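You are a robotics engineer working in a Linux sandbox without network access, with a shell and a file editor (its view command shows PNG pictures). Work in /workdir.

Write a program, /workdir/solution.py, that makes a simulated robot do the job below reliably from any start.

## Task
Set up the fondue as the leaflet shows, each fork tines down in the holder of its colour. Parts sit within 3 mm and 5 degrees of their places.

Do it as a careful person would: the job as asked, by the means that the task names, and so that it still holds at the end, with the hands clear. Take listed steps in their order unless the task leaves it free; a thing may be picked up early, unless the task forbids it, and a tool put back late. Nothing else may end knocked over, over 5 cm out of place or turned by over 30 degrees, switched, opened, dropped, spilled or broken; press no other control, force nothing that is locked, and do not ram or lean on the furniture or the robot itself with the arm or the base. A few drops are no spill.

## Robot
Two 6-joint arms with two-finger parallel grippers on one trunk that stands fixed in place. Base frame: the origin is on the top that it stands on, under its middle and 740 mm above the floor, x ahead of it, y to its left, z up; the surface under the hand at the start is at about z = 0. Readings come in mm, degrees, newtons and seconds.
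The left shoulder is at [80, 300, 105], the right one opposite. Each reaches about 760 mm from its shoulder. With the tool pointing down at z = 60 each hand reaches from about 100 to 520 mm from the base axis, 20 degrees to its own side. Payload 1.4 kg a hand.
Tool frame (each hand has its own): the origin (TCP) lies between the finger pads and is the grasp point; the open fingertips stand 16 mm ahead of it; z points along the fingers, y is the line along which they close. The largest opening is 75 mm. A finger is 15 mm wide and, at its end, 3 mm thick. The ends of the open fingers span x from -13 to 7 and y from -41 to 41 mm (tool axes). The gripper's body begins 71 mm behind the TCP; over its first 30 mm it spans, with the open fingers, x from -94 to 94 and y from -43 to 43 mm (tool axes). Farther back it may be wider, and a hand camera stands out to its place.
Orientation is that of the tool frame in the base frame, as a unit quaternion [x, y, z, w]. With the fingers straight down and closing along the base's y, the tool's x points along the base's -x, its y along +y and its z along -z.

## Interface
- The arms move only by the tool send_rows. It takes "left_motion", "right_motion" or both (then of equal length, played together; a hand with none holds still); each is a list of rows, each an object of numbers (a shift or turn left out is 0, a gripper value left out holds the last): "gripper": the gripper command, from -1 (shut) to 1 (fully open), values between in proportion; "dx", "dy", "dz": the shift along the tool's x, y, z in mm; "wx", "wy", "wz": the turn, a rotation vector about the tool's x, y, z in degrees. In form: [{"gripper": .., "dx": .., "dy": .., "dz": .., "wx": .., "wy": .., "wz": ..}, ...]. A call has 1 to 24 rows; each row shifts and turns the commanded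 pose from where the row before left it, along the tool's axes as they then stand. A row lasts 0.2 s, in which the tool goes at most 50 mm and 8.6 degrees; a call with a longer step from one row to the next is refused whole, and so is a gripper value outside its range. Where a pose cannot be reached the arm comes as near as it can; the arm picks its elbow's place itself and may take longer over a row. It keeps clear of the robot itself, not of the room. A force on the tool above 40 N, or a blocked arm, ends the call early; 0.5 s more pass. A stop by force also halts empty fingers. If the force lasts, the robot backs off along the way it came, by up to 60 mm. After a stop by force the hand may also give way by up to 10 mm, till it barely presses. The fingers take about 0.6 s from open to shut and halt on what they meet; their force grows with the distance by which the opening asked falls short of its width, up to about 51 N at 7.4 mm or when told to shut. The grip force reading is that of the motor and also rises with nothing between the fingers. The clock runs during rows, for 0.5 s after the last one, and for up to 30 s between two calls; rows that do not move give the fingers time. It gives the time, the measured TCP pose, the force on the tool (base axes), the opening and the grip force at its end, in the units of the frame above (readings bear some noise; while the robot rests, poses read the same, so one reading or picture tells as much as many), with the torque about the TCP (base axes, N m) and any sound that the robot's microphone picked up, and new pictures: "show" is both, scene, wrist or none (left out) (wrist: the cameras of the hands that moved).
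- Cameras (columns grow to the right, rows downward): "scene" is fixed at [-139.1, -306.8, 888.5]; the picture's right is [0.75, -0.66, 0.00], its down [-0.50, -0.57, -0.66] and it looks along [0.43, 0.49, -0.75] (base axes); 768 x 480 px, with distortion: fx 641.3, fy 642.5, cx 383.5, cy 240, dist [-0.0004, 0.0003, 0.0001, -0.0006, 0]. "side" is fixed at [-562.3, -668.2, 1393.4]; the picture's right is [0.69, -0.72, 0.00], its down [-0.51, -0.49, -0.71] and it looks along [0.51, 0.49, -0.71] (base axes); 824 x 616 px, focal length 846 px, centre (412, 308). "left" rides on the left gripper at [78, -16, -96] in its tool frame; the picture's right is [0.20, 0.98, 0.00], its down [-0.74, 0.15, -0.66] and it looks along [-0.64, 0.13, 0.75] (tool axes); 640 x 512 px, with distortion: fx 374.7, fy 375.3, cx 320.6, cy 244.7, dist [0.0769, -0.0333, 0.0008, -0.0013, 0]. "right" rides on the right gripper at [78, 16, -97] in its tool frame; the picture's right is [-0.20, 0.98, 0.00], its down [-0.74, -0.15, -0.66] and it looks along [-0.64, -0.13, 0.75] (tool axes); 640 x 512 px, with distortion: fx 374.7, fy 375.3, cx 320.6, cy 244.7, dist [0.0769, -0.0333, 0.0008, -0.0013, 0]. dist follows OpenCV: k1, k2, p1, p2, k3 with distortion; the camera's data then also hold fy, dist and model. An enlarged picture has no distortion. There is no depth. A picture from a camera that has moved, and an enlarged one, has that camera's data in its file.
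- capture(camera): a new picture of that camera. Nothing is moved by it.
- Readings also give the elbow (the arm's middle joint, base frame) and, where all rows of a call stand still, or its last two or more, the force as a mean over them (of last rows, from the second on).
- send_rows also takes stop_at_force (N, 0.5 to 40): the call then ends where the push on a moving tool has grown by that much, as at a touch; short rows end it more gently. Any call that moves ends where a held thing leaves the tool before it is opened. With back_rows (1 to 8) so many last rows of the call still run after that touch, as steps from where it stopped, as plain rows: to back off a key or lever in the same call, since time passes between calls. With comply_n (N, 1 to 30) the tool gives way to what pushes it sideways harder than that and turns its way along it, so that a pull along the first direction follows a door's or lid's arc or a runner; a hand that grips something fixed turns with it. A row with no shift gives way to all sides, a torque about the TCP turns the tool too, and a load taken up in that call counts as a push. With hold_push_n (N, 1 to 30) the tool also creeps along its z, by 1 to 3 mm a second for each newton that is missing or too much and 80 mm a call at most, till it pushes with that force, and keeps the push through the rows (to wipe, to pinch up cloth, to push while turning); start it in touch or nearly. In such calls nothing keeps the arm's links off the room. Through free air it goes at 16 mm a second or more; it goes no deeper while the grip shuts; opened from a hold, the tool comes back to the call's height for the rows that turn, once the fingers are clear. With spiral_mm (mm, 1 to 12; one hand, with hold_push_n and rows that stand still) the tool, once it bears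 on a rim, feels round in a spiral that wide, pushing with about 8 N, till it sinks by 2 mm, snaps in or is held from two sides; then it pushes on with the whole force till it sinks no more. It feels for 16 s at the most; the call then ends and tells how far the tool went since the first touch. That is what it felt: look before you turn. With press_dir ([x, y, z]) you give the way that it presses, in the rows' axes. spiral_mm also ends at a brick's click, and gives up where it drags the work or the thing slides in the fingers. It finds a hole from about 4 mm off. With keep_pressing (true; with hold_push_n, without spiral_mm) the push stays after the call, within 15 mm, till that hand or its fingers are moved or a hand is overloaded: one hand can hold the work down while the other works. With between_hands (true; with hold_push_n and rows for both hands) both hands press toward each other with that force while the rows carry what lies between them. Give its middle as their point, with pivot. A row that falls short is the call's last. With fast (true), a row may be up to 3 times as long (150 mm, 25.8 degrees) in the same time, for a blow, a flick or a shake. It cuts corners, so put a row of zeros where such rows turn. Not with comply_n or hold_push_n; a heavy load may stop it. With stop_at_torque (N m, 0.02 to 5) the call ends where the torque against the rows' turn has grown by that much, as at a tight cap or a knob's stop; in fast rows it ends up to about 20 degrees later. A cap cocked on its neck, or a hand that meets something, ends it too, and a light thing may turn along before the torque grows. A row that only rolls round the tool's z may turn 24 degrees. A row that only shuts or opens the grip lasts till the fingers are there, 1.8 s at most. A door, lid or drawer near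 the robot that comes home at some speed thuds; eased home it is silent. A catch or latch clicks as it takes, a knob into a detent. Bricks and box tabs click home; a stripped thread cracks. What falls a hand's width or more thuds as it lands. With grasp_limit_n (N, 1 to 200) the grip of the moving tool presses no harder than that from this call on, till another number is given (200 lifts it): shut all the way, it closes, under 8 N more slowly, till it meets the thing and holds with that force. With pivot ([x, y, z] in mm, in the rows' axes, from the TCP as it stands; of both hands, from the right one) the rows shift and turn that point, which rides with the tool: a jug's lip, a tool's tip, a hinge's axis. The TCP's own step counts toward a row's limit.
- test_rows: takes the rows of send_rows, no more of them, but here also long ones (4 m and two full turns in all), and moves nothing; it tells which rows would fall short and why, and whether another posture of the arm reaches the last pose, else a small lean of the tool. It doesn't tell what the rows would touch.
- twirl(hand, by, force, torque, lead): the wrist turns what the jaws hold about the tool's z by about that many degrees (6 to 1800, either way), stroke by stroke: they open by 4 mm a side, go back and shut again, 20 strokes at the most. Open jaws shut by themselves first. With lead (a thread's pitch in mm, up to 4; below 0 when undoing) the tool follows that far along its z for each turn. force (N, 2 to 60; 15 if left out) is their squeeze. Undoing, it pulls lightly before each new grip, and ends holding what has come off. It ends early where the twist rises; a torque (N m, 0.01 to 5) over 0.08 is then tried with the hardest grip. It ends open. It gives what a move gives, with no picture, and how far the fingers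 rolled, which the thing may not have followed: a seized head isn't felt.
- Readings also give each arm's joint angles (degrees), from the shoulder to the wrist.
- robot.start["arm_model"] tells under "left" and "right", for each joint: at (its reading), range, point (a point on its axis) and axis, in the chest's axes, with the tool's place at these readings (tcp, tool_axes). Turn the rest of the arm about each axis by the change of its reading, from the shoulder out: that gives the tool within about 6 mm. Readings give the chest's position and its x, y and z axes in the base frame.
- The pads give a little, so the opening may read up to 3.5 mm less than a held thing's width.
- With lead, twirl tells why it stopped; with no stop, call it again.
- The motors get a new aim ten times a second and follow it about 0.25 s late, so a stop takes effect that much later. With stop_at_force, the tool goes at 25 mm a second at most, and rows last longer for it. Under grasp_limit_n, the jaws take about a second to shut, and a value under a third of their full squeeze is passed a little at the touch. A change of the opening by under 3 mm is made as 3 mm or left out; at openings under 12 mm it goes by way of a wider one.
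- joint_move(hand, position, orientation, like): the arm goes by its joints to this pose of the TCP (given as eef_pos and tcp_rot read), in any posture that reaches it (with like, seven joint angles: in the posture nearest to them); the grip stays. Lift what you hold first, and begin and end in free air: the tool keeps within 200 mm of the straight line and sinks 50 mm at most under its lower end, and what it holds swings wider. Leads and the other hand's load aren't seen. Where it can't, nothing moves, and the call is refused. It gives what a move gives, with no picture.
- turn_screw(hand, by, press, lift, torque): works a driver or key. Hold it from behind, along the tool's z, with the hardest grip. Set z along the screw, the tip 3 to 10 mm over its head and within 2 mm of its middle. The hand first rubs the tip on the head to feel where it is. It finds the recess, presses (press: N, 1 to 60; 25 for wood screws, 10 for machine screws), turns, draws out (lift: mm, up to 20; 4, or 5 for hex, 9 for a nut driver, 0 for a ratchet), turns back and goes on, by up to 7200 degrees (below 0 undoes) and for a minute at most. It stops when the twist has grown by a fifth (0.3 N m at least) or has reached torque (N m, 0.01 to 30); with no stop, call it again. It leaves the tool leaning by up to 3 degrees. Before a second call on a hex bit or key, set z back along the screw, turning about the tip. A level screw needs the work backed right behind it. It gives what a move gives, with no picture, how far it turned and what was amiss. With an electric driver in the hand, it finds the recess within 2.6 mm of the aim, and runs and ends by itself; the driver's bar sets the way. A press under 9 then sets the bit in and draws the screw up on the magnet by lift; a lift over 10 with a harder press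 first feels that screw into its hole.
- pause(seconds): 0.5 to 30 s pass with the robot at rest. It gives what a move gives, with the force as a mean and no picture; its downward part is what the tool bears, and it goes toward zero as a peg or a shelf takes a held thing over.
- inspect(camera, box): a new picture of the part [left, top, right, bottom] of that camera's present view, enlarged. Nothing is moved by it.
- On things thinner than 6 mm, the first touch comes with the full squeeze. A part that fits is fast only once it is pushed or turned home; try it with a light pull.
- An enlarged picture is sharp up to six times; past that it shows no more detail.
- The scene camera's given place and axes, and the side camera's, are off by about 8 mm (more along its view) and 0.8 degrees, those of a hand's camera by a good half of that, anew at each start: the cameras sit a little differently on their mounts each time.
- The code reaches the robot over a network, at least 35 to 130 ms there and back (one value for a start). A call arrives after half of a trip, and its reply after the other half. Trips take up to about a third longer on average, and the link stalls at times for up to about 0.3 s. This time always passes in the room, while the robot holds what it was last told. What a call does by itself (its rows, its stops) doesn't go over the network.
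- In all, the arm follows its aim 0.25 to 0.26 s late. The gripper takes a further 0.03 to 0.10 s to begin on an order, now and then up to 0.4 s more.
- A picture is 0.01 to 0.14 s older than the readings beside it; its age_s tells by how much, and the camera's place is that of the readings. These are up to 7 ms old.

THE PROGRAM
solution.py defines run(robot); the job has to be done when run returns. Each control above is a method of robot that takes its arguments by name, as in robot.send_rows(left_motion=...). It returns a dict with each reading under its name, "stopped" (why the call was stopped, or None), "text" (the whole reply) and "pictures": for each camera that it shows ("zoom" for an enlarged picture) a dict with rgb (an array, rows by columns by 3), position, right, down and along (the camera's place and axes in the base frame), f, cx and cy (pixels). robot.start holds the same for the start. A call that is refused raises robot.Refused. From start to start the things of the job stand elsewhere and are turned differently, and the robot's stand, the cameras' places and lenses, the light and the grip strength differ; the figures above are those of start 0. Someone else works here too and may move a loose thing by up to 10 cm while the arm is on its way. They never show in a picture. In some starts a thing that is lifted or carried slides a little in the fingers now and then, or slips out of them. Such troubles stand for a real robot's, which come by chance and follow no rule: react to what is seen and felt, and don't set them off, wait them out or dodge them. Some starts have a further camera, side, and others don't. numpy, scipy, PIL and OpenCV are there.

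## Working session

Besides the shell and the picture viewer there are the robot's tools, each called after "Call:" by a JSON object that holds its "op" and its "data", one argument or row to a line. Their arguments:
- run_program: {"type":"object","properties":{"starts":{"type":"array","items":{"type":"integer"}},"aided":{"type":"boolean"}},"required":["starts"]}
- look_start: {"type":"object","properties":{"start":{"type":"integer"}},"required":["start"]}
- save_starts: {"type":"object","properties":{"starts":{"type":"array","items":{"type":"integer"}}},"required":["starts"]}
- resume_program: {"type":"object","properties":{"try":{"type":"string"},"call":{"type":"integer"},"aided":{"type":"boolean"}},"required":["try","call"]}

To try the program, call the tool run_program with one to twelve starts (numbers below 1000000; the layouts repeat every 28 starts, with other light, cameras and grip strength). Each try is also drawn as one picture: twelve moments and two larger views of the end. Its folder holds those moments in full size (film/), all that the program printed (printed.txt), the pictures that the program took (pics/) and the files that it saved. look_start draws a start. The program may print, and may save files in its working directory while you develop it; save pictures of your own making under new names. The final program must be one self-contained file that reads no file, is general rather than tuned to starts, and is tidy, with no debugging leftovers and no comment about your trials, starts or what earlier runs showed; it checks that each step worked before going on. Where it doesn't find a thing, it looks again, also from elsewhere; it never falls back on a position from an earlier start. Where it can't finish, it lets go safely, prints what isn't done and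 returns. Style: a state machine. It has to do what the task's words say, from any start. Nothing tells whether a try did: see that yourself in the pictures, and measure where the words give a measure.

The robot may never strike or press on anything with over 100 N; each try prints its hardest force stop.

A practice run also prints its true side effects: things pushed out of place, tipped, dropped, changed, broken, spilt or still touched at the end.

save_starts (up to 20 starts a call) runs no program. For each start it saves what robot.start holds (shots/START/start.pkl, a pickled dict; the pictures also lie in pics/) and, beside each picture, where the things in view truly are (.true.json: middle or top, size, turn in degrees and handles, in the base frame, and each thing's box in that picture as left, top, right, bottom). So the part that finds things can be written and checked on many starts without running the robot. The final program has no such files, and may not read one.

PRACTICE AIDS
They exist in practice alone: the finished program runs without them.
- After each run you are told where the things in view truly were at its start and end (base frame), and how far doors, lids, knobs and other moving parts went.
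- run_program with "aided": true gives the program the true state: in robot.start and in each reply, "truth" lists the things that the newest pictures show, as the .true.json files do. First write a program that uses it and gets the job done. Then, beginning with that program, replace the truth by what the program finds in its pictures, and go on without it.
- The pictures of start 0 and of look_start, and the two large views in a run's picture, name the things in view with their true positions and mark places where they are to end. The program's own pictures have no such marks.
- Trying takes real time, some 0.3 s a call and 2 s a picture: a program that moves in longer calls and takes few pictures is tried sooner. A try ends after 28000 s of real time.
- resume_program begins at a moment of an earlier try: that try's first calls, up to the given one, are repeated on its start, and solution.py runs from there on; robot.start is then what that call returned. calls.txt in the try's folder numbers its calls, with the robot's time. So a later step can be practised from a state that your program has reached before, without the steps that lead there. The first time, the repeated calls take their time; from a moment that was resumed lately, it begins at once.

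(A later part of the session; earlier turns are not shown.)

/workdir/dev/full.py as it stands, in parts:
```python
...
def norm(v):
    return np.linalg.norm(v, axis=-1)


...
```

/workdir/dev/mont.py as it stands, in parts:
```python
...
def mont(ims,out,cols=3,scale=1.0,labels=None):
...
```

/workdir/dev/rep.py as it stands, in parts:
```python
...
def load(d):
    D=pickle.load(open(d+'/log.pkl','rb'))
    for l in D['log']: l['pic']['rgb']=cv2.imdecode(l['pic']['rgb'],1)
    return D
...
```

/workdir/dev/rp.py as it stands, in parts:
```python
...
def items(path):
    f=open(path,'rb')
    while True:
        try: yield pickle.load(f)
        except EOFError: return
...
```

Call:
{"op": "run_program", "data": {
  "starts": [420,421,422,423,424,425,426,427,428,429,430,431]
}}

```text
start 420: the program ran to its end; ended at 1029 s after 753 calls; force stops 0; side effects: none; picture: runs/029_start420/film.png
truly, at the start (base frame, mm): fondue slate middle [423.0, 213.0, 34.0], turned -94.0 degrees; blue fondue fork middle [449.0, -1.0, 15.0], turned 2.0 degrees; yellow fondue fork middle [377.0, -3.0, 15.0], turned 2.0 degrees; green fondue fork middle [485.0, 0.0, 15.0], turned 2.0 degrees; white fondue fork middle [413.0, -2.0, 15.0], turned 2.0 degrees; fondue burner middle [271.0, 310.0, 16.0], turned -168.0 degrees; flame ring middle [287.0, 451.0, 6.0], turned 90.0 degrees; pot stand middle [493.0, 435.0, 36.0], turned -92.0 degrees; fondue pot middle [602.0, -53.0, 28.0], turned -90.0 degrees; splash guard middle [508.0, -186.0, 12.0], turned -91.0 degrees; fondue lid middle [287.0, -15.0, 15.0], turned 153.0 degrees; new cone middle [288.0, -286.0, 17.0], turned -90.0 degrees; crank nut middle [236.0, -406.0, 125.0], turned -90.0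 degrees; bridge bar middle [236.0, -406.0, 93.0], turned -90.0 degrees; leaflet middle [448.0, -497.0, 133.0], turned -110.0 degrees; coffee mill middle [236.0, -406.0, 63.0], turned -90.0 degrees
truly, at the end (base frame, mm): fondue slate middle [423.0, 213.0, 34.0], turned -94.0 degrees; blue fondue fork middle [362.0, 132.0, 93.0], turned -148.0 degrees; yellow fondue fork middle [400.0, 129.0, 93.0], turned -131.0 degrees; green fondue fork middle [436.0, 126.0, 92.0], turned -178.0 degrees; white fondue fork middle [473.0, 123.0, 93.0], turned -170.0 degrees; fondue burner middle [425.0, 238.0, 30.0], turned 156.0 degrees; flame ring middle [425.0, 238.0, 43.0], turned 40.0 degrees; pot stand middle [425.0, 238.0, 50.0], turned -94.0 degrees; fondue pot middle [426.0, 238.0, 106.0], turned 86.0 degrees; splash guard middle [426.0, 238.0, 139.0], turned -155.0 degrees; fondue lid middle [426.0, 238.0, 161.0], turned 162.0 degrees; crank nut middle [236.0, -406.0, 125.0], turned -90.0 degrees; mill crank middle [196.0, -406.0, 121.0], turned -180.0 degrees; bridge bar middle [236.0, -406.0, 93.0], turned -90.0 degrees; coffee mill middle [236.0, -406.0, 63.0], turned -90.0 degrees; new cone middle [288.0, -286.0, 17.0], turned -90.0 degrees
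The fondue is set up.

start 421: the program ran to its end; ended at 908 s after 641 calls; force stops 0; side effects: none; picture: runs/029_start421/film.png
truly, at the start (base frame, mm): fondue slate middle [359.0, 401.0, 34.0], turned -164.0 degrees; blue fondue fork middle [448.0, 199.0, 15.0], turned 0.0 degrees; yellow fondue fork middle [376.0, 199.0, 15.0], turned 0.0 degrees; green fondue fork middle [484.0, 199.0, 15.0], turned 0.0 degrees; white fondue fork middle [412.0, 199.0, 15.0], turned 0.0 degrees; fondue burner middle [289.0, 599.0, 16.0], turned -119.0 degrees; flame ring middle [381.0, 589.0, 6.0], turned -56.0 degrees; pot stand middle [537.0, 627.0, 36.0], turned -70.0 degrees; fondue pot middle [602.0, 147.0, 28.0], turned -90.0 degrees; splash guard middle [533.0, 16.0, 12.0], turned -90.0 degrees; fondue lid middle [257.0, 167.0, 15.0], turned -99.0 degrees; crank nut middle [236.0, -206.0, 125.0], turned -90.0 degrees; bridge bar middle [236.0, -206.0, 93.0], turned -90.0 degrees; leaflet middle [444.0, -296.0, 133.0], turned -109.0 degrees; mill crank middle [196.0, -206.0, 121.0], turned -180.0 degrees; coffee mill middle [236.0, -206.0, 63.0], turned -90.0 degrees
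truly, at the end (base frame, mm): fondue slate middle [359.0, 401.0, 34.0], turned -164.0 degrees; blue fondue fork middle [262.0, 429.0, 93.0], turned -178.0 degrees; yellow fondue fork middle [273.0, 393.0, 93.0], turned 175.0 degrees; green fondue fork middle [282.0, 358.0, 93.0], turned 166.0 degrees; white fondue fork middle [292.0, 322.0, 93.0], turned 159.0 degrees; fondue burner middle [383.0, 408.0, 30.0], turned -162.0 degrees; flame ring middle [383.0, 408.0, 43.0], turned -73.0 degrees; pot stand middle [384.0, 408.0, 50.0], turned -164.0 degrees; fondue pot middle [384.0, 410.0, 106.0], turned 16.0 degrees; splash guard middle [384.0, 410.0, 139.0], turned -43.0 degrees; fondue lid middle [384.0, 409.0, 161.0], turned 8.0 degrees; crank nut middle [236.0, -206.0, 125.0], turned -90.0 degrees; mill crank middle [196.0, -206.0, 121.0], turned -180.0 degrees; bridge bar middle [236.0, -206.0, 93.0], turned -90.0 degrees; leaflet middle [444.0, -296.0, 133.0], turned -109.0 degrees; coffee mill middle [236.0, -206.0, 63.0], turned -90.0 degrees
The fondue is set up.

start 422: the program ran to its end; ended at 958 s after 722 calls; force stops 0; side effects: none; picture: runs/029_start422/film.png
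truly, at the start (base frame, mm): fondue slate middle [316.0, 226.0, 34.0], turned 9.0 degrees; blue fondue fork middle [453.0, -18.0, 15.0], turned -8.0 degrees; yellow fondue fork middle [381.0, -8.0, 15.0], turned -8.0 degrees; green fondue fork middle [488.0, -23.0, 15.0], turned -8.0 degrees; white fondue fork middle [417.0, -13.0, 15.0], turned -8.0 degrees; fondue burner middle [348.0, 506.0, 16.0], turned -87.0 degrees; flame ring middle [342.0, 409.0, 6.0], turned 108.0 degrees; pot stand middle [531.0, 418.0, 36.0], turned -71.0 degrees; fondue pot middle [601.0, -62.0, 28.0], turned -90.0 degrees; splash guard middle [516.0, -191.0, 12.0], turned -93.0 degrees; fondue lid middle [230.0, -63.0, 15.0], turned -64.0 degrees; new cone middle [288.0, -286.0, 17.0], turned -90.0 degrees; crank nut middle [236.0, -406.0, 125.0], turned -90.0 degrees; bridge bar middle [236.0, -406.0, 93.0], turned -90.0 degrees; leaflet middle [446.0, -496.0, 133.0], turned -109.0 degrees; coffee mill middle [236.0, -406.0, 63.0], turned -90.0 degrees
truly, at the end (base frame, mm): fondue slate middle [316.0, 226.0, 34.0], turned 9.0 degrees; blue fondue fork middle [405.0, 180.0, 93.0], turned -179.0 degrees; yellow fondue fork middle [403.0, 224.0, 93.0], turned 16.0 degrees; green fondue fork middle [392.0, 255.0, 93.0], turned 152.0 degrees; white fondue fork middle [387.0, 300.0, 93.0], turned 45.0 degrees; fondue burner middle [292.0, 221.0, 30.0], turned 118.0 degrees; flame ring middle [292.0, 221.0, 43.0], turned 9.0 degrees; pot stand middle [291.0, 221.0, 50.0], turned -111.0 degrees; fondue pot middle [292.0, 222.0, 106.0], turned 9.0 degrees; splash guard middle [292.0, 222.0, 139.0], turned -98.0 degrees; fondue lid middle [292.0, 221.0, 161.0], turned -25.0 degrees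; crank nut middle [236.0, -406.0, 125.0], turned -90.0 degrees; mill crank middle [196.0, -406.0, 121.0], turned -180.0 degrees; bridge bar middle [236.0, -406.0, 93.0], turned -90.0 degrees; coffee mill middle [236.0, -406.0, 63.0], turned -90.0 degrees; new cone middle [288.0, -286.0, 17.0], turned -90.0 degrees
The fondue is set up.

start 423: the program ran to its end; ended at 1055 s after 816 calls; force stops 0; side effects: none; picture: runs/029_start423/film.png
truly, at the start (base frame, mm): fondue slate middle [447.0, 227.0, 34.0], turned -90.0 degrees; blue fondue fork middle [370.0, -9.0, 15.0], turned 5.0 degrees; yellow fondue fork middle [299.0, -14.0, 15.0], turned 5.0 degrees; green fondue fork middle [406.0, -6.0, 15.0], turned 5.0 degrees; white fondue fork middle [335.0, -11.0, 15.0], turned 5.0 degrees; fondue burner middle [289.0, 264.0, 16.0], turned 47.0 degrees; flame ring middle [331.0, 412.0, 6.0], turned -74.0 degrees; pot stand middle [461.0, 460.0, 36.0], turned -85.0 degrees; fondue pot middle [589.0, -56.0, 28.0], turned -92.0 degrees; splash guard middle [538.0, -191.0, 12.0], turned -93.0 degrees; fondue lid middle [349.0, -189.0, 15.0], turned 60.0 degrees; new cone middle [288.0, -286.0, 17.0], turned -90.0 degrees; crank nut middle [236.0, -406.0, 125.0], turned -90.0 degrees; bridge bar middle [236.0, -406.0, 93.0], turned -90.0 degrees; leaflet middle [445.0, -496.0, 133.0], turned -109.0 degrees; coffee mill middle [236.0, -406.0, 63.0], turned -90.0 degrees
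truly, at the end (base frame, mm): fondue slate middle [447.0, 227.0, 34.0], turned -90.0 degrees; blue fondue fork middle [393.0, 142.0, 92.0], turned -127.0 degrees; yellow fondue fork middle [431.0, 145.0, 93.0], turned -87.0 degrees; green fondue fork middle [466.0, 141.0, 92.0], turned -166.0 degrees; white fondue fork middle [503.0, 141.0, 93.0], turned -165.0 degrees; fondue burner middle [447.0, 251.0, 30.0], turned 4.0 degrees; flame ring middle [446.0, 251.0, 43.0], turned -135.0 degrees; pot stand middle [447.0, 252.0, 50.0], turned -90.0 degrees; fondue pot middle [448.0, 252.0, 106.0], turned -90.0 degrees; splash guard middle [448.0, 252.0, 139.0], turned 120.0 degrees; fondue lid middle [448.0, 253.0, 161.0], turned 107.0 degrees; crank nut middle [236.0, -406.0, 125.0], turned -90.0 degrees; mill crank middle [196.0, -406.0, 121.0], turned -180.0 degrees; bridge bar middle [236.0, -406.0, 93.0], turned -90.0 degrees; coffee mill middle [236.0, -406.0, 63.0], turned -90.0 degrees; new cone middle [288.0, -286.0, 17.0], turned -90.0 degrees
Setback in check: the pot does not sit right
The fondue is set up.

start 424: the program ran to its end; ended at 1131 s after 783 calls; force stops 0; side effects: none; picture: runs/029_start424/film.png
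truly, at the start (base frame, mm): fondue slate middle [447.0, 227.0, 34.0], turned -90.0 degrees; blue fondue fork middle [403.0, -15.0, 15.0], turned -9.0 degrees; yellow fondue fork middle [332.0, -4.0, 15.0], turned -9.0 degrees; green fondue fork middle [439.0, -21.0, 15.0], turned -9.0 degrees; white fondue fork middle [367.0, -10.0, 15.0], turned -9.0 degrees; fondue burner middle [287.0, 148.0, 16.0], turned 111.0 degrees; flame ring middle [253.0, 329.0, 6.0], turned 90.0 degrees; pot stand middle [463.0, 448.0, 36.0], turned -78.0 degrees; fondue pot middle [602.0, -53.0, 28.0], turned -90.0 degrees; splash guard middle [504.0, -178.0, 12.0], turned -88.0 degrees; fondue lid middle [309.0, -201.0, 15.0], turned -23.0 degrees; new cone middle [288.0, -286.0, 17.0], turned -90.0 degrees; crank nut middle [236.0, -406.0, 125.0], turned -90.0 degrees; bridge bar middle [236.0, -406.0, 93.0], turned -90.0 degrees; leaflet middle [448.0, -497.0, 133.0], turned -110.0 degrees; coffee mill middle [236.0, -406.0, 63.0], turned -90.0 degrees
truly, at the end (base frame, mm): fondue slate middle [447.0, 227.0, 34.0], turned -90.0 degrees; blue fondue fork middle [393.0, 143.0, 93.0], turned -127.0 degrees; yellow fondue fork middle [429.0, 142.0, 92.0], turned -156.0 degrees; green fondue fork middle [464.0, 142.0, 92.0], turned 158.0 degrees; white fondue fork middle [503.0, 141.0, 93.0], turned 180.0 degrees; fondue burner middle [447.0, 253.0, 30.0], turned 127.0 degrees; flame ring middle [447.0, 252.0, 43.0], turned 0.0 degrees; pot stand middle [447.0, 252.0, 50.0], turned -90.0 degrees; fondue pot middle [448.0, 252.0, 106.0], turned 89.0 degrees; splash guard middle [448.0, 252.0, 139.0], turned 151.0 degrees; fondue lid middle [448.0, 252.0, 161.0], turned 52.0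 degrees; crank nut middle [236.0, -406.0, 125.0], turned -90.0 degrees; mill crank middle [196.0, -406.0, 121.0], turned -180.0 degrees; bridge bar middle [236.0, -406.0, 93.0], turned -90.0 degrees; coffee mill middle [236.0, -406.0, 63.0], turned -90.0 degrees; new cone middle [288.0, -286.0, 17.0], turned -90.0 degrees
Setback in place: stopped in row 1 (left hand): the held thing left the tool; the commanded pose is now the measured one
The fondue is set up.

start 425: the program ran to its end; ended at 1034 s after 775 calls; force stops 0; side effects: none; picture: runs/029_start425/film.png
truly, at the start (base frame, mm): fondue slate middle [275.0, 172.0, 34.0], turned 8.0 degrees; blue fondue fork middle [394.0, -71.0, 15.0], turned -9.0 degrees; yellow fondue fork middle [323.0, -59.0, 15.0], turned -9.0 degrees; green fondue fork middle [429.0, -77.0, 15.0], turned -9.0 degrees; white fondue fork middle [358.0, -65.0, 15.0], turned -9.0 degrees; fondue burner middle [181.0, 321.0, 16.0], turned 164.0 degrees; flame ring middle [348.0, 374.0, 6.0], turned 98.0 degrees; pot stand middle [476.0, 387.0, 36.0], turned -81.0 degrees; fondue pot middle [550.0, -105.0, 28.0], turned -90.0 degrees; splash guard middle [486.0, -239.0, 12.0], turned -85.0 degrees; fondue lid middle [211.0, -93.0, 15.0], turned 58.0 degrees; fork rest middle [376.0, -75.0, 6.0], turned -99.0 degrees; new cone middle [238.0, -336.0, 17.0], turned -90.0 degrees; leaflet middle [612.0, 176.0, 133.0], turned -94.0 degrees; crank nut middle [186.0, -456.0, 125.0], turned -90.0 degrees; bridge bar middle [186.0, -456.0, 93.0], turned -90.0 degrees
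truly, at the end (base frame, mm): fondue slate middle [275.0, 172.0, 34.0], turned 8.0 degrees; blue fondue fork middle [366.0, 123.0, 93.0], turned -151.0 degrees; yellow fondue fork middle [357.0, 162.0, 93.0], turned 158.0 degrees; green fondue fork middle [356.0, 206.0, 92.0], turned -45.0 degrees; white fondue fork middle [346.0, 243.0, 93.0], turned 46.0 degrees; fondue burner middle [250.0, 169.0, 30.0], turned 80.0 degrees; flame ring middle [251.0, 169.0, 43.0], turned 53.0 degrees; pot stand middle [251.0, 168.0, 50.0], turned 128.0 degrees; fondue pot middle [252.0, 168.0, 106.0], turned 8.0 degrees; splash guard middle [253.0, 168.0, 139.0], turned 42.0 degrees; fondue lid middle [253.0, 168.0, 161.0], turned 110.0 degrees; crank nut middle [186.0, -456.0, 125.0], turned -90.0 degrees; bridge bar middle [186.0, -456.0, 93.0], turned -90.0 degrees; mill crank middle [146.0, -456.0, 121.0], turned -180.0 degrees; new cone middle [238.0, -336.0, 17.0], turned -90.0 degrees; coffee mill middle [186.0, -456.0, 63.0], turned -90.0 degrees
Setback in place: the pot is not in its seat
The fondue is set up.

start 426: the program ran to its end; ended at 1087 s after 768 calls; force stops 0; side effects: none; picture: runs/029_start426/film.png
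truly, at the start (base frame, mm): fondue slate middle [378.0, 214.0, 34.0], turned 83.0 degrees; blue fondue fork middle [440.0, -11.0, 15.0], turned -15.0 degrees; yellow fondue fork middle [370.0, 8.0, 15.0], turned -15.0 degrees; green fondue fork middle [474.0, -20.0, 15.0], turned -15.0 degrees; white fondue fork middle [405.0, -2.0, 15.0], turned -15.0 degrees; fondue burner middle [400.0, 384.0, 16.0], turned -101.0 degrees; flame ring middle [348.0, 507.0, 6.0], turned -119.0 degrees; pot stand middle [537.0, 427.0, 36.0], turned -70.0 degrees; fondue pot middle [602.0, -53.0, 28.0], turned -90.0 degrees; splash guard middle [501.0, -188.0, 12.0], turned -93.0 degrees; fondue lid middle [232.0, -66.0, 15.0], turned 26.0 degrees; new cone middle [288.0, -286.0, 17.0], turned -90.0 degrees; crank nut middle [236.0, -406.0, 125.0], turned -90.0 degrees; bridge bar middle [236.0, -406.0, 93.0], turned -90.0 degrees; leaflet middle [444.0, -496.0, 133.0], turned -109.0 degrees; coffee mill middle [236.0, -406.0, 63.0], turned -90.0 degrees
truly, at the end (base frame, mm): fondue slate middle [378.0, 214.0, 34.0], turned 83.0 degrees; blue fondue fork middle [442.0, 292.0, 93.0], turned 42.0 degrees; yellow fondue fork middle [406.0, 298.0, 93.0], turned 61.0 degrees; green fondue fork middle [368.0, 295.0, 93.0], turned 174.0 degrees; white fondue fork middle [330.0, 307.0, 93.0], turned 55.0 degrees; fondue burner middle [375.0, 190.0, 30.0], turned -122.0 degrees; flame ring middle [375.0, 189.0, 43.0], turned 173.0 degrees; pot stand middle [376.0, 189.0, 50.0], turned -37.0 degrees; fondue pot middle [375.0, 190.0, 106.0], turned 83.0 degrees; splash guard middle [375.0, 190.0, 139.0], turned 128.0 degrees; fondue lid middle [375.0, 189.0, 161.0], turned 65.0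 degrees; crank nut middle [236.0, -406.0, 125.0], turned -90.0 degrees; mill crank middle [196.0, -406.0, 121.0], turned -180.0 degrees; bridge bar middle [236.0, -406.0, 93.0], turned -90.0 degrees; coffee mill middle [236.0, -406.0, 63.0], turned -90.0 degrees; new cone middle [288.0, -286.0, 17.0], turned -90.0 degrees
The fondue is set up.

start 427: the program ran to its end; ended at 876 s after 666 calls; force stops 0; side effects: none; picture: runs/029_start427/film.png
truly, at the start (base frame, mm): fondue slate middle [354.0, 184.0, 34.0], turned -177.0 degrees; blue fondue fork middle [393.0, -19.0, 15.0], turned 12.0 degrees; yellow fondue fork middle [323.0, -34.0, 15.0], turned 12.0 degrees; green fondue fork middle [429.0, -11.0, 15.0], turned 12.0 degrees; white fondue fork middle [358.0, -27.0, 15.0], turned 12.0 degrees; fondue burner middle [349.0, 333.0, 16.0], turned 33.0 degrees; flame ring middle [234.0, 528.0, 6.0], turned 26.0 degrees; pot stand middle [475.0, 412.0, 36.0], turned -99.0 degrees; fondue pot middle [552.0, -53.0, 28.0], turned -90.0 degrees; splash guard middle [503.0, -184.0, 12.0], turned -95.0 degrees; fondue lid middle [103.0, 92.0, 15.0], turned 19.0 degrees; new cone middle [238.0, -286.0, 17.0], turned -90.0 degrees; fork rest middle [378.0, -29.0, 6.0], turned -78.0 degrees; leaflet middle [644.0, 232.0, 133.0], turned -109.0 degrees; crank nut middle [186.0, -406.0, 125.0], turned -90.0 degrees; leaflet middle [394.0, -496.0, 133.0], turned -109.0 degrees
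truly, at the end (base frame, mm): fondue slate middle [354.0, 184.0, 34.0], turned -177.0 degrees; blue fondue fork middle [269.0, 233.0, 92.0], turned 175.0 degrees; yellow fondue fork middle [270.0, 195.0, 93.0], turned -169.0 degrees; green fondue fork middle [274.0, 157.0, 93.0], turned -154.0 degrees; white fondue fork middle [278.0, 120.0, 92.0], turned -139.0 degrees; fondue burner middle [379.0, 185.0, 30.0], turned 19.0 degrees; flame ring middle [379.0, 185.0, 43.0], turned -177.0 degrees; pot stand middle [379.0, 186.0, 50.0], turned -177.0 degrees; fondue pot middle [381.0, 185.0, 106.0], turned 3.0 degrees; splash guard middle [381.0, 185.0, 139.0], turned -43.0 degrees; fondue lid middle [380.0, 185.0, 161.0], turned 125.0 degrees; crank nut middle [186.0, -406.0, 125.0], turned -90.0 degrees; bridge bar middle [186.0, -406.0, 93.0], turned -90.0 degrees; mill crank middle [146.0, -406.0, 121.0], turned -180.0 degrees; leaflet middle [394.0, -496.0, 133.0], turned -109.0 degrees; new cone middle [238.0, -286.0, 17.0], turned -90.0 degrees
The fondue is set up.

start 428: the program ran to its end; ended at 951 s after 638 calls; force stops 0; side effects: none; picture: runs/029_start428/film.png
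truly, at the start (base frame, mm): fondue slate middle [286.0, 222.0, 34.0], turned -95.0 degrees; blue fondue fork middle [373.0, 0.0, 15.0], turned -11.0 degrees; yellow fondue fork middle [302.0, 14.0, 15.0], turned -11.0 degrees; green fondue fork middle [408.0, -7.0, 15.0], turned -11.0 degrees; white fondue fork middle [338.0, 7.0, 15.0], turned -11.0 degrees; fondue burner middle [271.0, 393.0, 16.0], turned -29.0 degrees; flame ring middle [265.0, 497.0, 6.0], turned 156.0 degrees; pot stand middle [477.0, 428.0, 36.0], turned -76.0 degrees; fondue pot middle [552.0, -53.0, 28.0], turned -90.0 degrees; splash guard middle [494.0, -185.0, 12.0], turned -93.0 degrees; fondue lid middle [220.0, -120.0, 15.0], turned -9.0 degrees; new cone middle [238.0, -286.0, 17.0], turned -90.0 degrees; leaflet middle [644.0, 232.0, 133.0], turned -109.0 degrees; fork rest middle [355.0, -3.0, 6.0], turned -101.0 degrees; crank nut middle [186.0, -406.0, 125.0], turned -90.0 degrees; bridge bar middle [186.0, -406.0, 93.0], turned -90.0 degrees
truly, at the end (base frame, mm): fondue slate middle [286.0, 222.0, 34.0], turned -95.0 degrees; blue fondue fork middle [225.0, 142.0, 92.0], turned -134.0 degrees; yellow fondue fork middle [263.0, 138.0, 93.0], turned -117.0 degrees; green fondue fork middle [301.0, 136.0, 93.0], turned -103.0 degrees; white fondue fork middle [339.0, 132.0, 92.0], turned -125.0 degrees; fondue burner middle [288.0, 246.0, 30.0], turned -63.0 degrees; flame ring middle [289.0, 245.0, 43.0], turned -5.0 degrees; pot stand middle [288.0, 247.0, 50.0], turned -95.0 degrees; fondue pot middle [289.0, 247.0, 106.0], turned -96.0 degrees; splash guard middle [289.0, 247.0, 139.0], turned 101.0 degrees; fondue lid middle [289.0, 247.0, 161.0], turned 106.0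 degrees; crank nut middle [186.0, -406.0, 125.0], turned -90.0 degrees; bridge bar middle [186.0, -406.0, 93.0], turned -90.0 degrees; mill crank middle [146.0, -406.0, 121.0], turned -180.0 degrees; leaflet middle [394.0, -496.0, 133.0], turned -109.0 degrees; coffee mill middle [186.0, -406.0, 63.0], turned -90.0 degrees
The fondue is set up.

start 429: the program ran to its end; ended at 1051 s after 777 calls; force stops 0; side effects: none; picture: runs/029_start429/film.png
truly, at the start (base frame, mm): fondue slate middle [447.0, 227.0, 34.0], turned -90.0 degrees; blue fondue fork middle [438.0, 13.0, 15.0], turned -2.0 degrees; yellow fondue fork middle [367.0, 16.0, 15.0], turned -2.0 degrees; green fondue fork middle [474.0, 12.0, 15.0], turned -2.0 degrees; white fondue fork middle [403.0, 15.0, 15.0], turned -2.0 degrees; fondue burner middle [284.0, 255.0, 16.0], turned 81.0 degrees; flame ring middle [316.0, 362.0, 6.0], turned -88.0 degrees; pot stand middle [526.0, 438.0, 36.0], turned -79.0 degrees; fondue pot middle [602.0, -59.0, 28.0], turned -90.0 degrees; splash guard middle [536.0, -188.0, 12.0], turned -93.0 degrees; fondue lid middle [236.0, -146.0, 15.0], turned 180.0 degrees; new cone middle [288.0, -286.0, 17.0], turned -90.0 degrees; crank nut middle [236.0, -406.0, 125.0], turned -90.0 degrees; bridge bar middle [236.0, -406.0, 93.0], turned -90.0 degrees; leaflet middle [448.0, -496.0, 133.0], turned -110.0 degrees; coffee mill middle [236.0, -406.0, 63.0], turned -90.0 degrees
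truly, at the end (base frame, mm): fondue slate middle [447.0, 227.0, 34.0], turned -90.0 degrees; blue fondue fork middle [392.0, 142.0, 93.0], turned -127.0 degrees; yellow fondue fork middle [425.0, 143.0, 93.0], turned 143.0 degrees; green fondue fork middle [469.0, 146.0, 93.0], turned -77.0 degrees; white fondue fork middle [504.0, 141.0, 92.0], turned -178.0 degrees; fondue burner middle [447.0, 252.0, 30.0], turned 141.0 degrees; flame ring middle [448.0, 251.0, 43.0], turned -90.0 degrees; pot stand middle [447.0, 252.0, 50.0], turned -90.0 degrees; fondue pot middle [447.0, 252.0, 106.0], turned 89.0 degrees; splash guard middle [447.0, 252.0, 139.0], turned 29.0 degrees; fondue lid middle [447.0, 252.0, 161.0], turned -89.0 degrees; crank nut middle [236.0, -406.0, 125.0], turned -90.0 degrees; mill crank middle [196.0, -406.0, 121.0], turned -180.0 degrees; bridge bar middle [236.0, -406.0, 93.0], turned -90.0 degrees; coffee mill middle [236.0, -406.0, 63.0], turned -90.0 degrees; new cone middle [288.0, -286.0, 17.0], turned -90.0 degrees
The fondue is set up.

start 430: the program ran to its end; ended at 1015 s after 729 calls; force stops 0; side effects: none; picture: runs/029_start430/film.png
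truly, at the start (base frame, mm): fondue slate middle [497.0, 477.0, 34.0], turned -90.0 degrees; blue fondue fork middle [479.0, 240.0, 15.0], turned -1.0 degrees; yellow fondue fork middle [407.0, 241.0, 15.0], turned -1.0 degrees; green fondue fork middle [515.0, 240.0, 15.0], turned -1.0 degrees; white fondue fork middle [443.0, 241.0, 15.0], turned -1.0 degrees; fondue burner middle [350.0, 655.0, 16.0], turned -24.0 degrees; flame ring middle [330.0, 484.0, 6.0], turned -60.0 degrees; pot stand middle [561.0, 676.0, 36.0], turned -102.0 degrees; fondue pot middle [645.0, 160.0, 28.0], turned -99.0 degrees; splash guard middle [466.0, 76.0, 12.0], turned 166.0 degrees; fondue lid middle [326.0, 358.0, 15.0], turned 171.0 degrees; leaflet middle [494.0, -246.0, 133.0], turned -109.0 degrees; crank nut middle [286.0, -156.0, 125.0], turned -90.0 degrees; bridge bar middle [286.0, -156.0, 93.0], turned -90.0 degrees; coffee mill middle [286.0, -156.0, 63.0], turned -90.0 degrees; mill crank middle [246.0, -156.0, 121.0], turned -180.0 degrees
truly, at the end (base frame, mm): fondue slate middle [497.0, 477.0, 34.0], turned -90.0 degrees; blue fondue fork middle [437.0, 392.0, 93.0], turned 166.0 degrees; yellow fondue fork middle [478.0, 391.0, 92.0], turned -172.0 degrees; green fondue fork middle [514.0, 392.0, 93.0], turned 172.0 degrees; white fondue fork middle [554.0, 391.0, 93.0], turned -172.0 degrees; fondue burner middle [497.0, 502.0, 30.0], turned -82.0 degrees; flame ring middle [497.0, 502.0, 43.0], turned -90.0 degrees; pot stand middle [497.0, 502.0, 50.0], turned -90.0 degrees; fondue pot middle [498.0, 503.0, 106.0], turned -91.0 degrees; splash guard middle [498.0, 503.0, 139.0], turned -165.0 degrees; fondue lid middle [498.0, 503.0, 161.0],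 turned 98.0 degrees; crank nut middle [286.0, -156.0, 125.0], turned -90.0 degrees; mill crank middle [246.0, -156.0, 121.0], turned -180.0 degrees; bridge bar middle [286.0, -156.0, 93.0], turned -90.0 degrees; yellow tray middle [248.0, -326.0, 11.0], turned -90.0 degrees; leaflet middle [494.0, -246.0, 133.0], turned -109.0 degrees
Setback in place: the pot or its seat is not where it was
Setback in set_down: the pot or its seat is not where it was
Setback in place: the pot or its seat is not where it was
Setback in set_down: the pot or its seat is not where it was
Setback in place: the lid is not in its seat
The fondue is set up.

start 431: the program ran to its end; ended at 1080 s after 739 calls; force stops 0; side effects: none; picture: runs/029_start431/film.png
truly, at the start (base frame, mm): fondue slate middle [350.0, 200.0, 34.0], turned -8.0 degrees; blue fondue fork middle [302.0, -2.0, 15.0], turned 31.0 degrees; yellow fondue fork middle [241.0, -39.0, 15.0], turned 31.0 degrees; green fondue fork middle [333.0, 17.0, 15.0], turned 31.0 degrees; white fondue fork middle [272.0, -21.0, 15.0], turned 31.0 degrees; fondue burner middle [328.0, 392.0, 16.0], turned 68.0 degrees; flame ring middle [357.0, 488.0, 6.0], turned -10.0 degrees; pot stand middle [479.0, 401.0, 36.0], turned -83.0 degrees; fondue pot middle [550.0, -61.0, 28.0], turned -90.0 degrees; splash guard middle [472.0, -188.0, 12.0], turned -90.0 degrees; fondue lid middle [353.0, -186.0, 15.0], turned 2.0 degrees; new cone middle [238.0, -286.0, 17.0], turned -90.0 degrees; leaflet middle [644.0, 232.0, 133.0], turned -109.0 degrees; fork rest middle [291.0, -16.0, 6.0], turned -59.0 degrees; crank nut middle [186.0, -406.0, 125.0], turned -90.0 degrees; leaflet middle [394.0, -496.0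, 133.0], turned -109.0 degrees
truly, at the end (base frame, mm): fondue slate middle [350.0, 200.0, 34.0], turned -8.0 degrees; blue fondue fork middle [423.0, 129.0, 92.0], turned 165.0 degrees; yellow fondue fork middle [426.0, 168.0, 93.0], turned 132.0 degrees; green fondue fork middle [437.0, 211.0, 93.0], turned -39.0 degrees; white fondue fork middle [442.0, 248.0, 93.0], turned -41.0 degrees; fondue burner middle [326.0, 203.0, 30.0], turned 0.0 degrees; flame ring middle [326.0, 203.0, 43.0], turned -98.0 degrees; pot stand middle [326.0, 203.0, 50.0], turned -128.0 degrees; fondue pot middle [326.0, 204.0, 106.0], turned -7.0 degrees; splash guard middle [326.0, 204.0, 139.0], turned 127.0 degrees; fondue lid middle [326.0, 204.0, 161.0], turned 9.0 degrees; crank nut middle [186.0, -406.0, 125.0], turned -90.0 degrees; bridge bar middle [186.0, -406.0, 93.0], turned -90.0 degrees; mill crank middle [146.0, -406.0, 121.0], turned -180.0 degrees; leaflet middle [394.0, -496.0, 133.0], turned -109.0 degrees; coffee mill middle [186.0, -406.0, 63.0], turned -90.0 degrees
Setback in pick: the pot is not where it was
Setback in pick: stopped in row 7 (right hand): the held thing left the tool; the commanded pose is now the measured one
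Setback in pick: stopped in row 5 (right hand): the held thing left the tool; the commanded pose is now the measured one
The fondue is set up.
```

```bash
cd /workdir; cat > dev/meas.py <<'EOF'
import numpy as np
def show(D):
    for s,((x,y,a),F,S,ys,yp) in D.items():
        c,n=np.cos(np.radians(a)),np.sin(np.radians(a)); R=np.array([[c,n],[-n,c]])
        f=(np.array(F)-(x,y))@R.T-[(82,v) for v in(-57,-19,19,57)]; st=(np.array(S)-(x,y))@R.T-(-25,0)
        print(s,'forks',np.linalg.norm(f,axis=1).round(1),'stack',np.linalg.norm(st,axis=1).round(1),'turn stand/pot',(ys-a+60)%120-60,(yp-a+90)%180-90)
EOF
cat > dev/m029.py <<'EOF'
from meas import show
show({420:((423,213,-94),[(362,132),(400,129),(436,126),(473,123)],[(425,238)]*3+[(426,238)]*3,-94,86),
421:((359,401,-164),[(262,429),(273,393),(282,358),(292,322)],[(383,408),(383,408),(384,408),(384,410),(384,410),(384,409)],-164,16),
422:((316,226,9),[(405,180),(403,224),(392,255),(387,300)],[(292,221),(292,221),(291,221),(292,222),(292,222),(292,221)],-111,9),
423:((447,227,-90),[(393,142),(431,145),(466,141),(503,141)],[(447,251),(446,251),(447,252),(448,252),(448,252),(448,253)],-90,-90),
424:((447,227,-90),[(393,143),(429,142),(464,142),(503,141)],[(447,253),(447,252),(447,252)]+[(448,252)]*3,-90,89),
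425:((275,172,8),[(366,123),(357,162),(356,206),(346,243)],[(250,169),(251,169),(251,168),(252,168),(253,168),(253,168)],128,8),
426:((378,214,83),[(442,292),(406,298),(368,295),(330,307)],[(375,190),(375,189),(376,189),(375,190),(375,190),(375,189)],-37,83),
427:((354,184,-177),[(269,233),(270,195),(274,157),(278,120)],[(379,185),(379,185),(379,186),(381,185),(381,185),(380,185)],-177,3),
428:((286,222,-95),[(225,142),(263,138),(301,136),(339,132)],[(288,246),(289,245),(288,247)]+[(289,247)]*3,-95,-96),
429:((447,227,-90),[(392,142),(425,143),(469,146),(504,141)],[(447,252),(448,251)]+[(447,252)]*4,-90,89),
430:((497,477,-90),[(437,392),(478,391),(514,392),(554,391)],[(497,502)]*3+[(498,503)]*3,-90,-91),
431:((350,200,-8),[(423,129),(426,168),(437,211),(442,248)],[(326,203)]*3+[(326,204)]*3,-128,-7)})
EOF
cd dev; python m029.py; ls ../runs/029_start430 ../runs/029_start430/film; wc -l ../runs/029_start430/calls.txt; ls ../runs/029_start430/pics | wc -l
```

```text
420 forks [3.5 3.9 3.9 4.4] stack [0.3 0.3 0.3 1.3 1.3 1.3] turn stand/pot 0 0
421 forks [4.9 4.1 4.  4.2] stack [0.1 0.1 1.  2.3 2.3 1.5] turn stand/pot 0 0
422 forks [2.7 5.  3.3 5. ] stack [1.3 1.3 1.1 0.7 0.7 1.3] turn stand/pot 0 0
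423 forks [4.2 3.  4.  4.1] stack [1.  1.4 0.  1.  1.  1.4] turn stand/pot 0 0
424 forks [3.6 3.2 3.6 4.1] stack [1. 0. 0. 1. 1. 1.] turn stand/pot 0 -1
425 forks [4.4 3.2 4.5 3.9] stack [0.5 0.9 0.9 1.8 2.8 2.8] turn stand/pot 0 0
426 forks [4.4 5.  2.9 4.9] stack [0.8 0.2 1.1 0.8 0.8 0.2] turn stand/pot 0 0
427 forks [3.6 3.8 3.8 4. ] stack [0.3 0.3 0.7 2.1 2.1 1.1] turn stand/pot 0 0
428 forks [4.4 5.  4.2 4.7] stack [0.9 2.1 0.2 0.8 0.8 0.8] turn stand/pot 0 -1
429 forks [3.6 3.6 3.2 4. ] stack [0.  1.4 0.  0.  0.  0. ] turn stand/pot 0 -1
430 forks [4.2 4.  3.6 4. ] stack [0.  0.  0.  1.4 1.4 1.4] turn stand/pot 0 -1
431 forks [3.2 3.1 4.8 4.1] stack [0.9 0.9 0.9 0.9 0.9 0.9] turn stand/pot 0 1
../runs/029_start430:
calls.txt
film
film.png
pics
printed.txt
solution.py

../runs/029_start430/film:
00_0s.png
01_41s.png
02_82s.png
03_128s.png
04_182s.png
05_255s.png
06_321s.png
07_440s.png
08_609s.png
09_758s.png
10_906s.png
11_1015s.png
729 ../runs/029_start430/calls.txt
316
```

View /workdir/runs/029_start430/film.png

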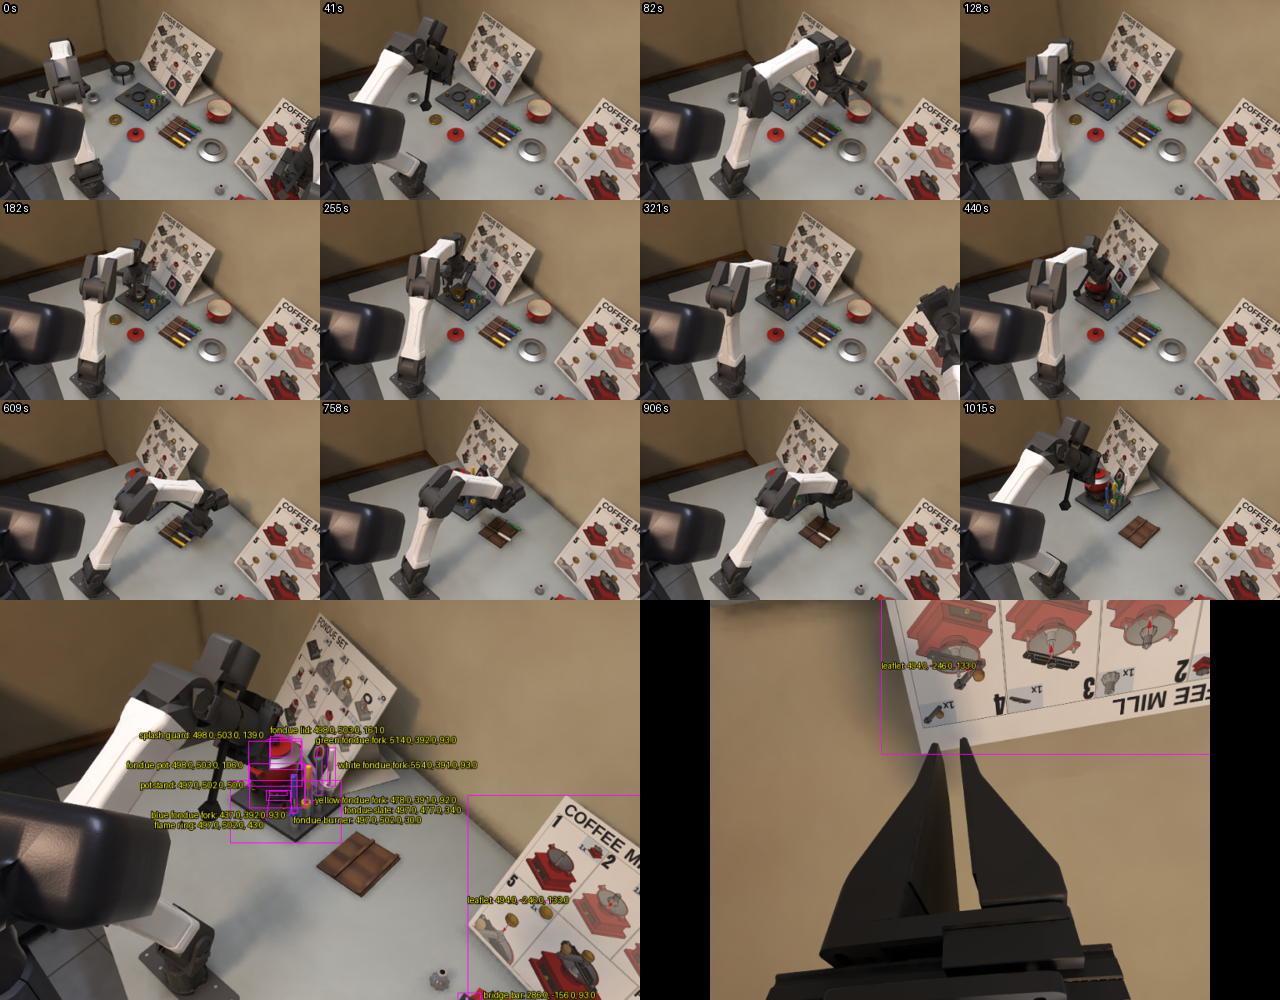

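```bash
cd /workdir/runs/029_start430; awk '$2>335 && $2<500' calls.txt | awk '{printf "%s:%d:%s ", $1,$2,substr($4,1,1)}'; echo; ls pics | head -6; ls pics | grep png | sed -n '45,100p' | tr '\n' ' '; cat ../../dev/mont.py
```

```text
229:335:s 230:336:p 231:336:c 232:338:s 233:339:p 234:339:c 235:340:s 236:341:s 237:342:s 238:343:s 239:344:s 240:347:s 241:348:p 242:348:c 243:354:s 244:355:s 245:356:p 246:356:c 247:358:s 248:359:s 249:360:s 250:361:p 251:361:c 252:363:s 253:364:s 254:365:s 255:372:s 256:374:s 257:375:p 258:375:c 259:377:s 260:378:s 261:384:s 262:386:s 263:387:p 264:387:c 265:389:s 266:390:s 267:391:s 268:392:p 269:392:c 270:394:s 271:395:s 272:396:s 273:404:s 274:406:s 275:407:p 276:407:c 277:409:s 278:410:s 279:411:s 280:418:s 281:420:s 282:421:p 283:421:c 284:422:s 285:423:s 286:424:s 287:425:p 288:425:c 289:426:s 290:428:s 291:429:s 292:430:s 293:430:s 294:431:p 295:432:c 296:433:s 297:433:s 298:434:s 299:435:s 300:436:s 301:437:s 302:438:p 303:438:c 304:440:s 305:441:s 306:443:s 307:445:p 308:445:c 309:449:s 310:450:s 311:451:p 312:451:i 313:454:s 314:458:s 315:459:p 316:459:c 317:461:s 318:461:s 319:462:s 320:463:p 321:463:c 322:465:s 323:466:p 324:466:c 325:467:s 326:467:s 327:468:s 328:470:s 329:472:s 330:473:p 331:473:c 332:479:s 333:481:s 334:482:p 335:482:c 336:483:s 337:484:s 338:485:s 339:486:p 340:486:c 341:487:s 342:488:s 343:489:s 344:489:s 345:490:s 346:491:s 347:492:p 348:492:c 349:494:s 350:495:s 351:497:s 352:498:p 353:498:c 
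000_left.json
000_left.png
000_right.json
000_right.png
000_scene.json
000_scene.png
216_left.png 224_left.png 228_left.png 232_zoom.png 238_zoom.png 239_left.png 246_zoom.png 247_left.png 252_zoom.png 253_left.png 260_left.png 265_left.png 269_left.png 277_left.png 282_left.png 287_left.png 295_left.png 301_left.png 306_left.png 314_left.png 322_left.png 327_left.png 334_left.png 342_left.png 348_left.png 352_zoom.png 356_left.png 362_left.png 365_left.png 372_left.png 376_left.png 381_left.png 390_left.png 395_left.png 399_zoom.png 403_left.png 410_left.png 414_left.png 420_left.png 424_left.png 429_zoom.png 433_zoom.png 436_zoom.png 441_zoom.png 442_left.png 447_zoom.png 448_left.png 456_left.png 461_left.png 469_left.png 474_left.png 478_zoom.png 483_left.png 488_left.png 491_left.png 496_left.png import sys,glob,numpy as np,cv2
def mont(ims,out,cols=3,scale=1.0,labels=None):
    ims=[cv2.resize(i,None,fx=scale,fy=scale,interpolation=cv2.INTER_AREA) if scale!=1 else i.copy() for i in ims]
    h=max(i.shape[0] for i in ims);w=max(i.shape[1] for i in ims)
    rows=(len(ims)+cols-1)//cols
    M=np.zeros((rows*h,cols*w,3),np.uint8)
    for k,i in enumerate(ims):
        i=np.ascontiguousarray(i)
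        if labels: cv2.putText(i,str(labels[k]),(3,14),0,.5,(255,255,0),1)
        M[k//cols*h:k//cols*h+i.shape[0],k%cols*w:k%cols*w+i.shape[1]]=i
    cv2.imwrite('/workdir/view/'+out+'.png',M[...,::-1])
def last(): return sorted(glob.glob('/workdir/runs/*'))[-1]
```

```bash
cd /workdir/dev; python - <<'EOF'
from mont import *
import json
d='/workdir/runs/029_start430/pics/'
N=['314','322','327','334','342','348','356','362','365','372','376','381']
mont([cv2.imread(d+n+'_left.png')[...,::-1] for n in N],'a',4,.55,N)
for n in N:
    j=json.load(open(d+n+'_left.json')); print(n,{k:np.round(v,1).tolist() for k,v in j.items() if k in('position','time_s','along')})
EOF
```

```text
314 {'position': [123.2, 57.3, 110.6], 'along': [1.0, 0.1, -0.2]}
322 {'position': [354.8, 480.2, 190.3], 'along': [1.0, -0.1, -0.1]}
327 {'position': [362.1, 476.6, 167.5], 'along': [1.0, -0.2, -0.1]}
334 {'position': [362.3, 478.2, 167.2], 'along': [1.0, -0.2, -0.1]}
342 {'position': [360.2, 479.7, 154.9], 'along': [1.0, -0.1, -0.1]}
348 {'position': [359.7, 478.3, 192.6], 'along': [1.0, -0.1, -0.1]}
356 {'position': [324.6, 66.4, 93.3], 'along': [1.0, 0.0, -0.2]}
362 {'position': [333.2, 65.9, 72.4], 'along': [1.0, 0.1, -0.2]}
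365 {'position': [332.9, 66.2, 65.1], 'along': [1.0, 0.1, -0.1]}
372 {'position': [337.6, 61.9, 96.1], 'along': [1.0, 0.1, -0.1]}
376 {'position': [387.4, 436.1, 214.0], 'along': [0.8, 0.6, -0.1]}
381 {'position': [389.7, 432.6, 200.0], 'along': [0.8, 0.6, -0.1]}
```

View /workdir/view/a.png

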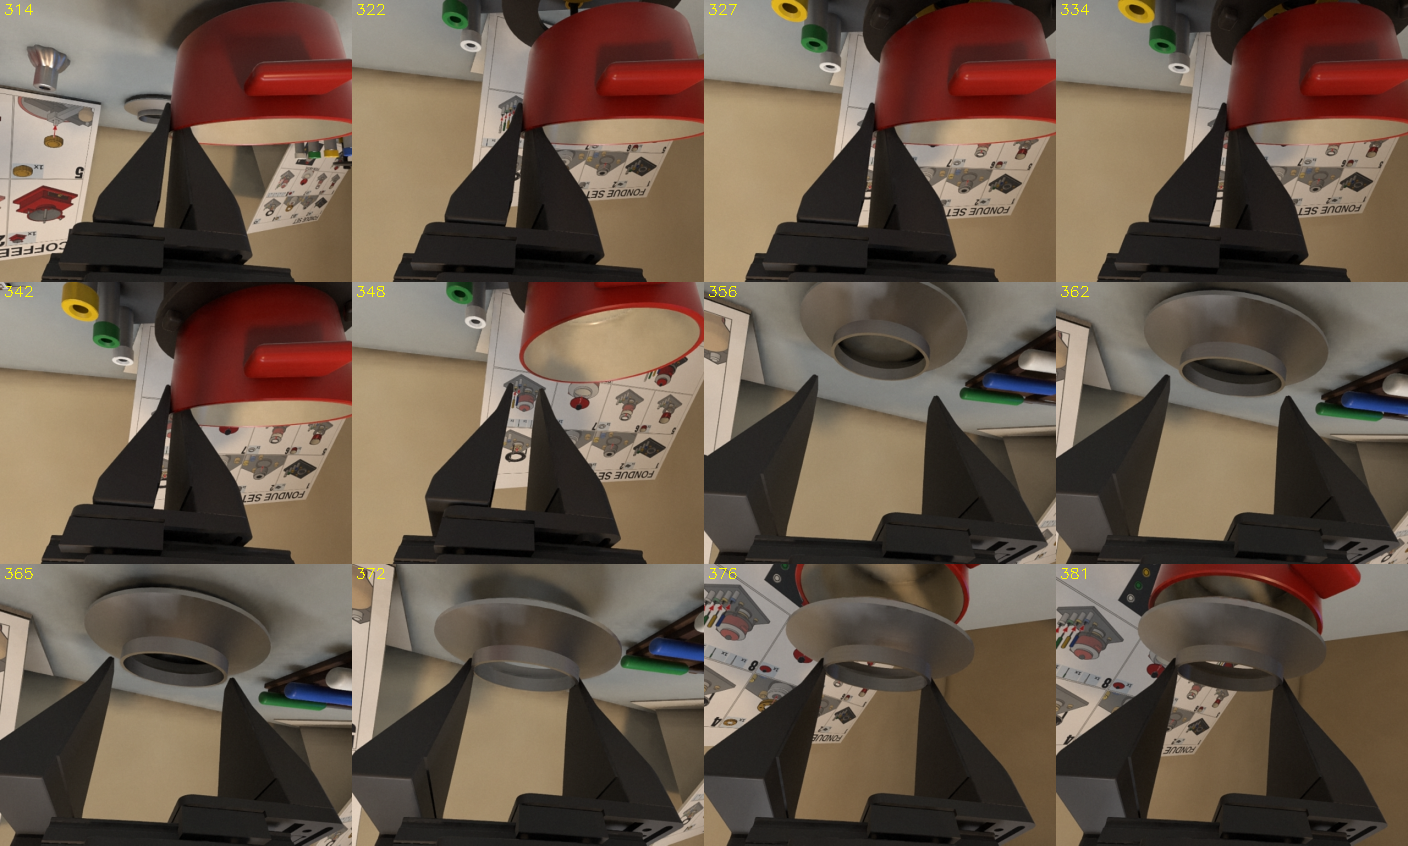

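```bash
cd /workdir/dev; python - <<'EOF'
from mont import *
import json
d='/workdir/runs/029_start430/pics/'
N=['269','277','282','287','295','301','306','314']
mont([cv2.imread(d+n+'_left.png')[...,::-1] for n in N],'a',4,.55,N)
for n in N:
    j=json.load(open(d+n+'_left.json')); print(n,{k:np.round(v,2).tolist() for k,v in j.items() if k in('position','time_s','along','right')})
EOF
```

```text
269 {'position': [503.1, 148.4, 79.9], 'right': [0.31, 0.95, -0.04], 'along': [0.95, -0.31, -0.09]}
277 {'position': [507.5, 150.6, 110.2], 'right': [0.31, 0.95, -0.05], 'along': [0.95, -0.31, -0.08]}
282 {'position': [360.1, 476.8, 183.8], 'right': [0.12, 0.99, -0.0], 'along': [0.99, -0.12, -0.07]}
287 {'position': [361.4, 475.4, 169.8], 'right': [0.15, 0.99, 0.0], 'along': [0.99, -0.15, -0.07]}
295 {'position': [125.2, 96.6, 109.6], 'right': [-0.12, 0.99, -0.07], 'along': [0.98, 0.1, -0.19]}
301 {'position': [352.5, 477.0, 184.8], 'right': [0.13, 0.99, -0.01], 'along': [0.99, -0.13, -0.08]}
306 {'position': [361.0, 477.4, 166.5], 'right': [0.15, 0.99, -0.0], 'along': [0.99, -0.15, -0.07]}
314 {'position': [123.2, 57.3, 110.6], 'right': [-0.1, 0.99, -0.08], 'along': [0.98, 0.09, -0.19]}
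```

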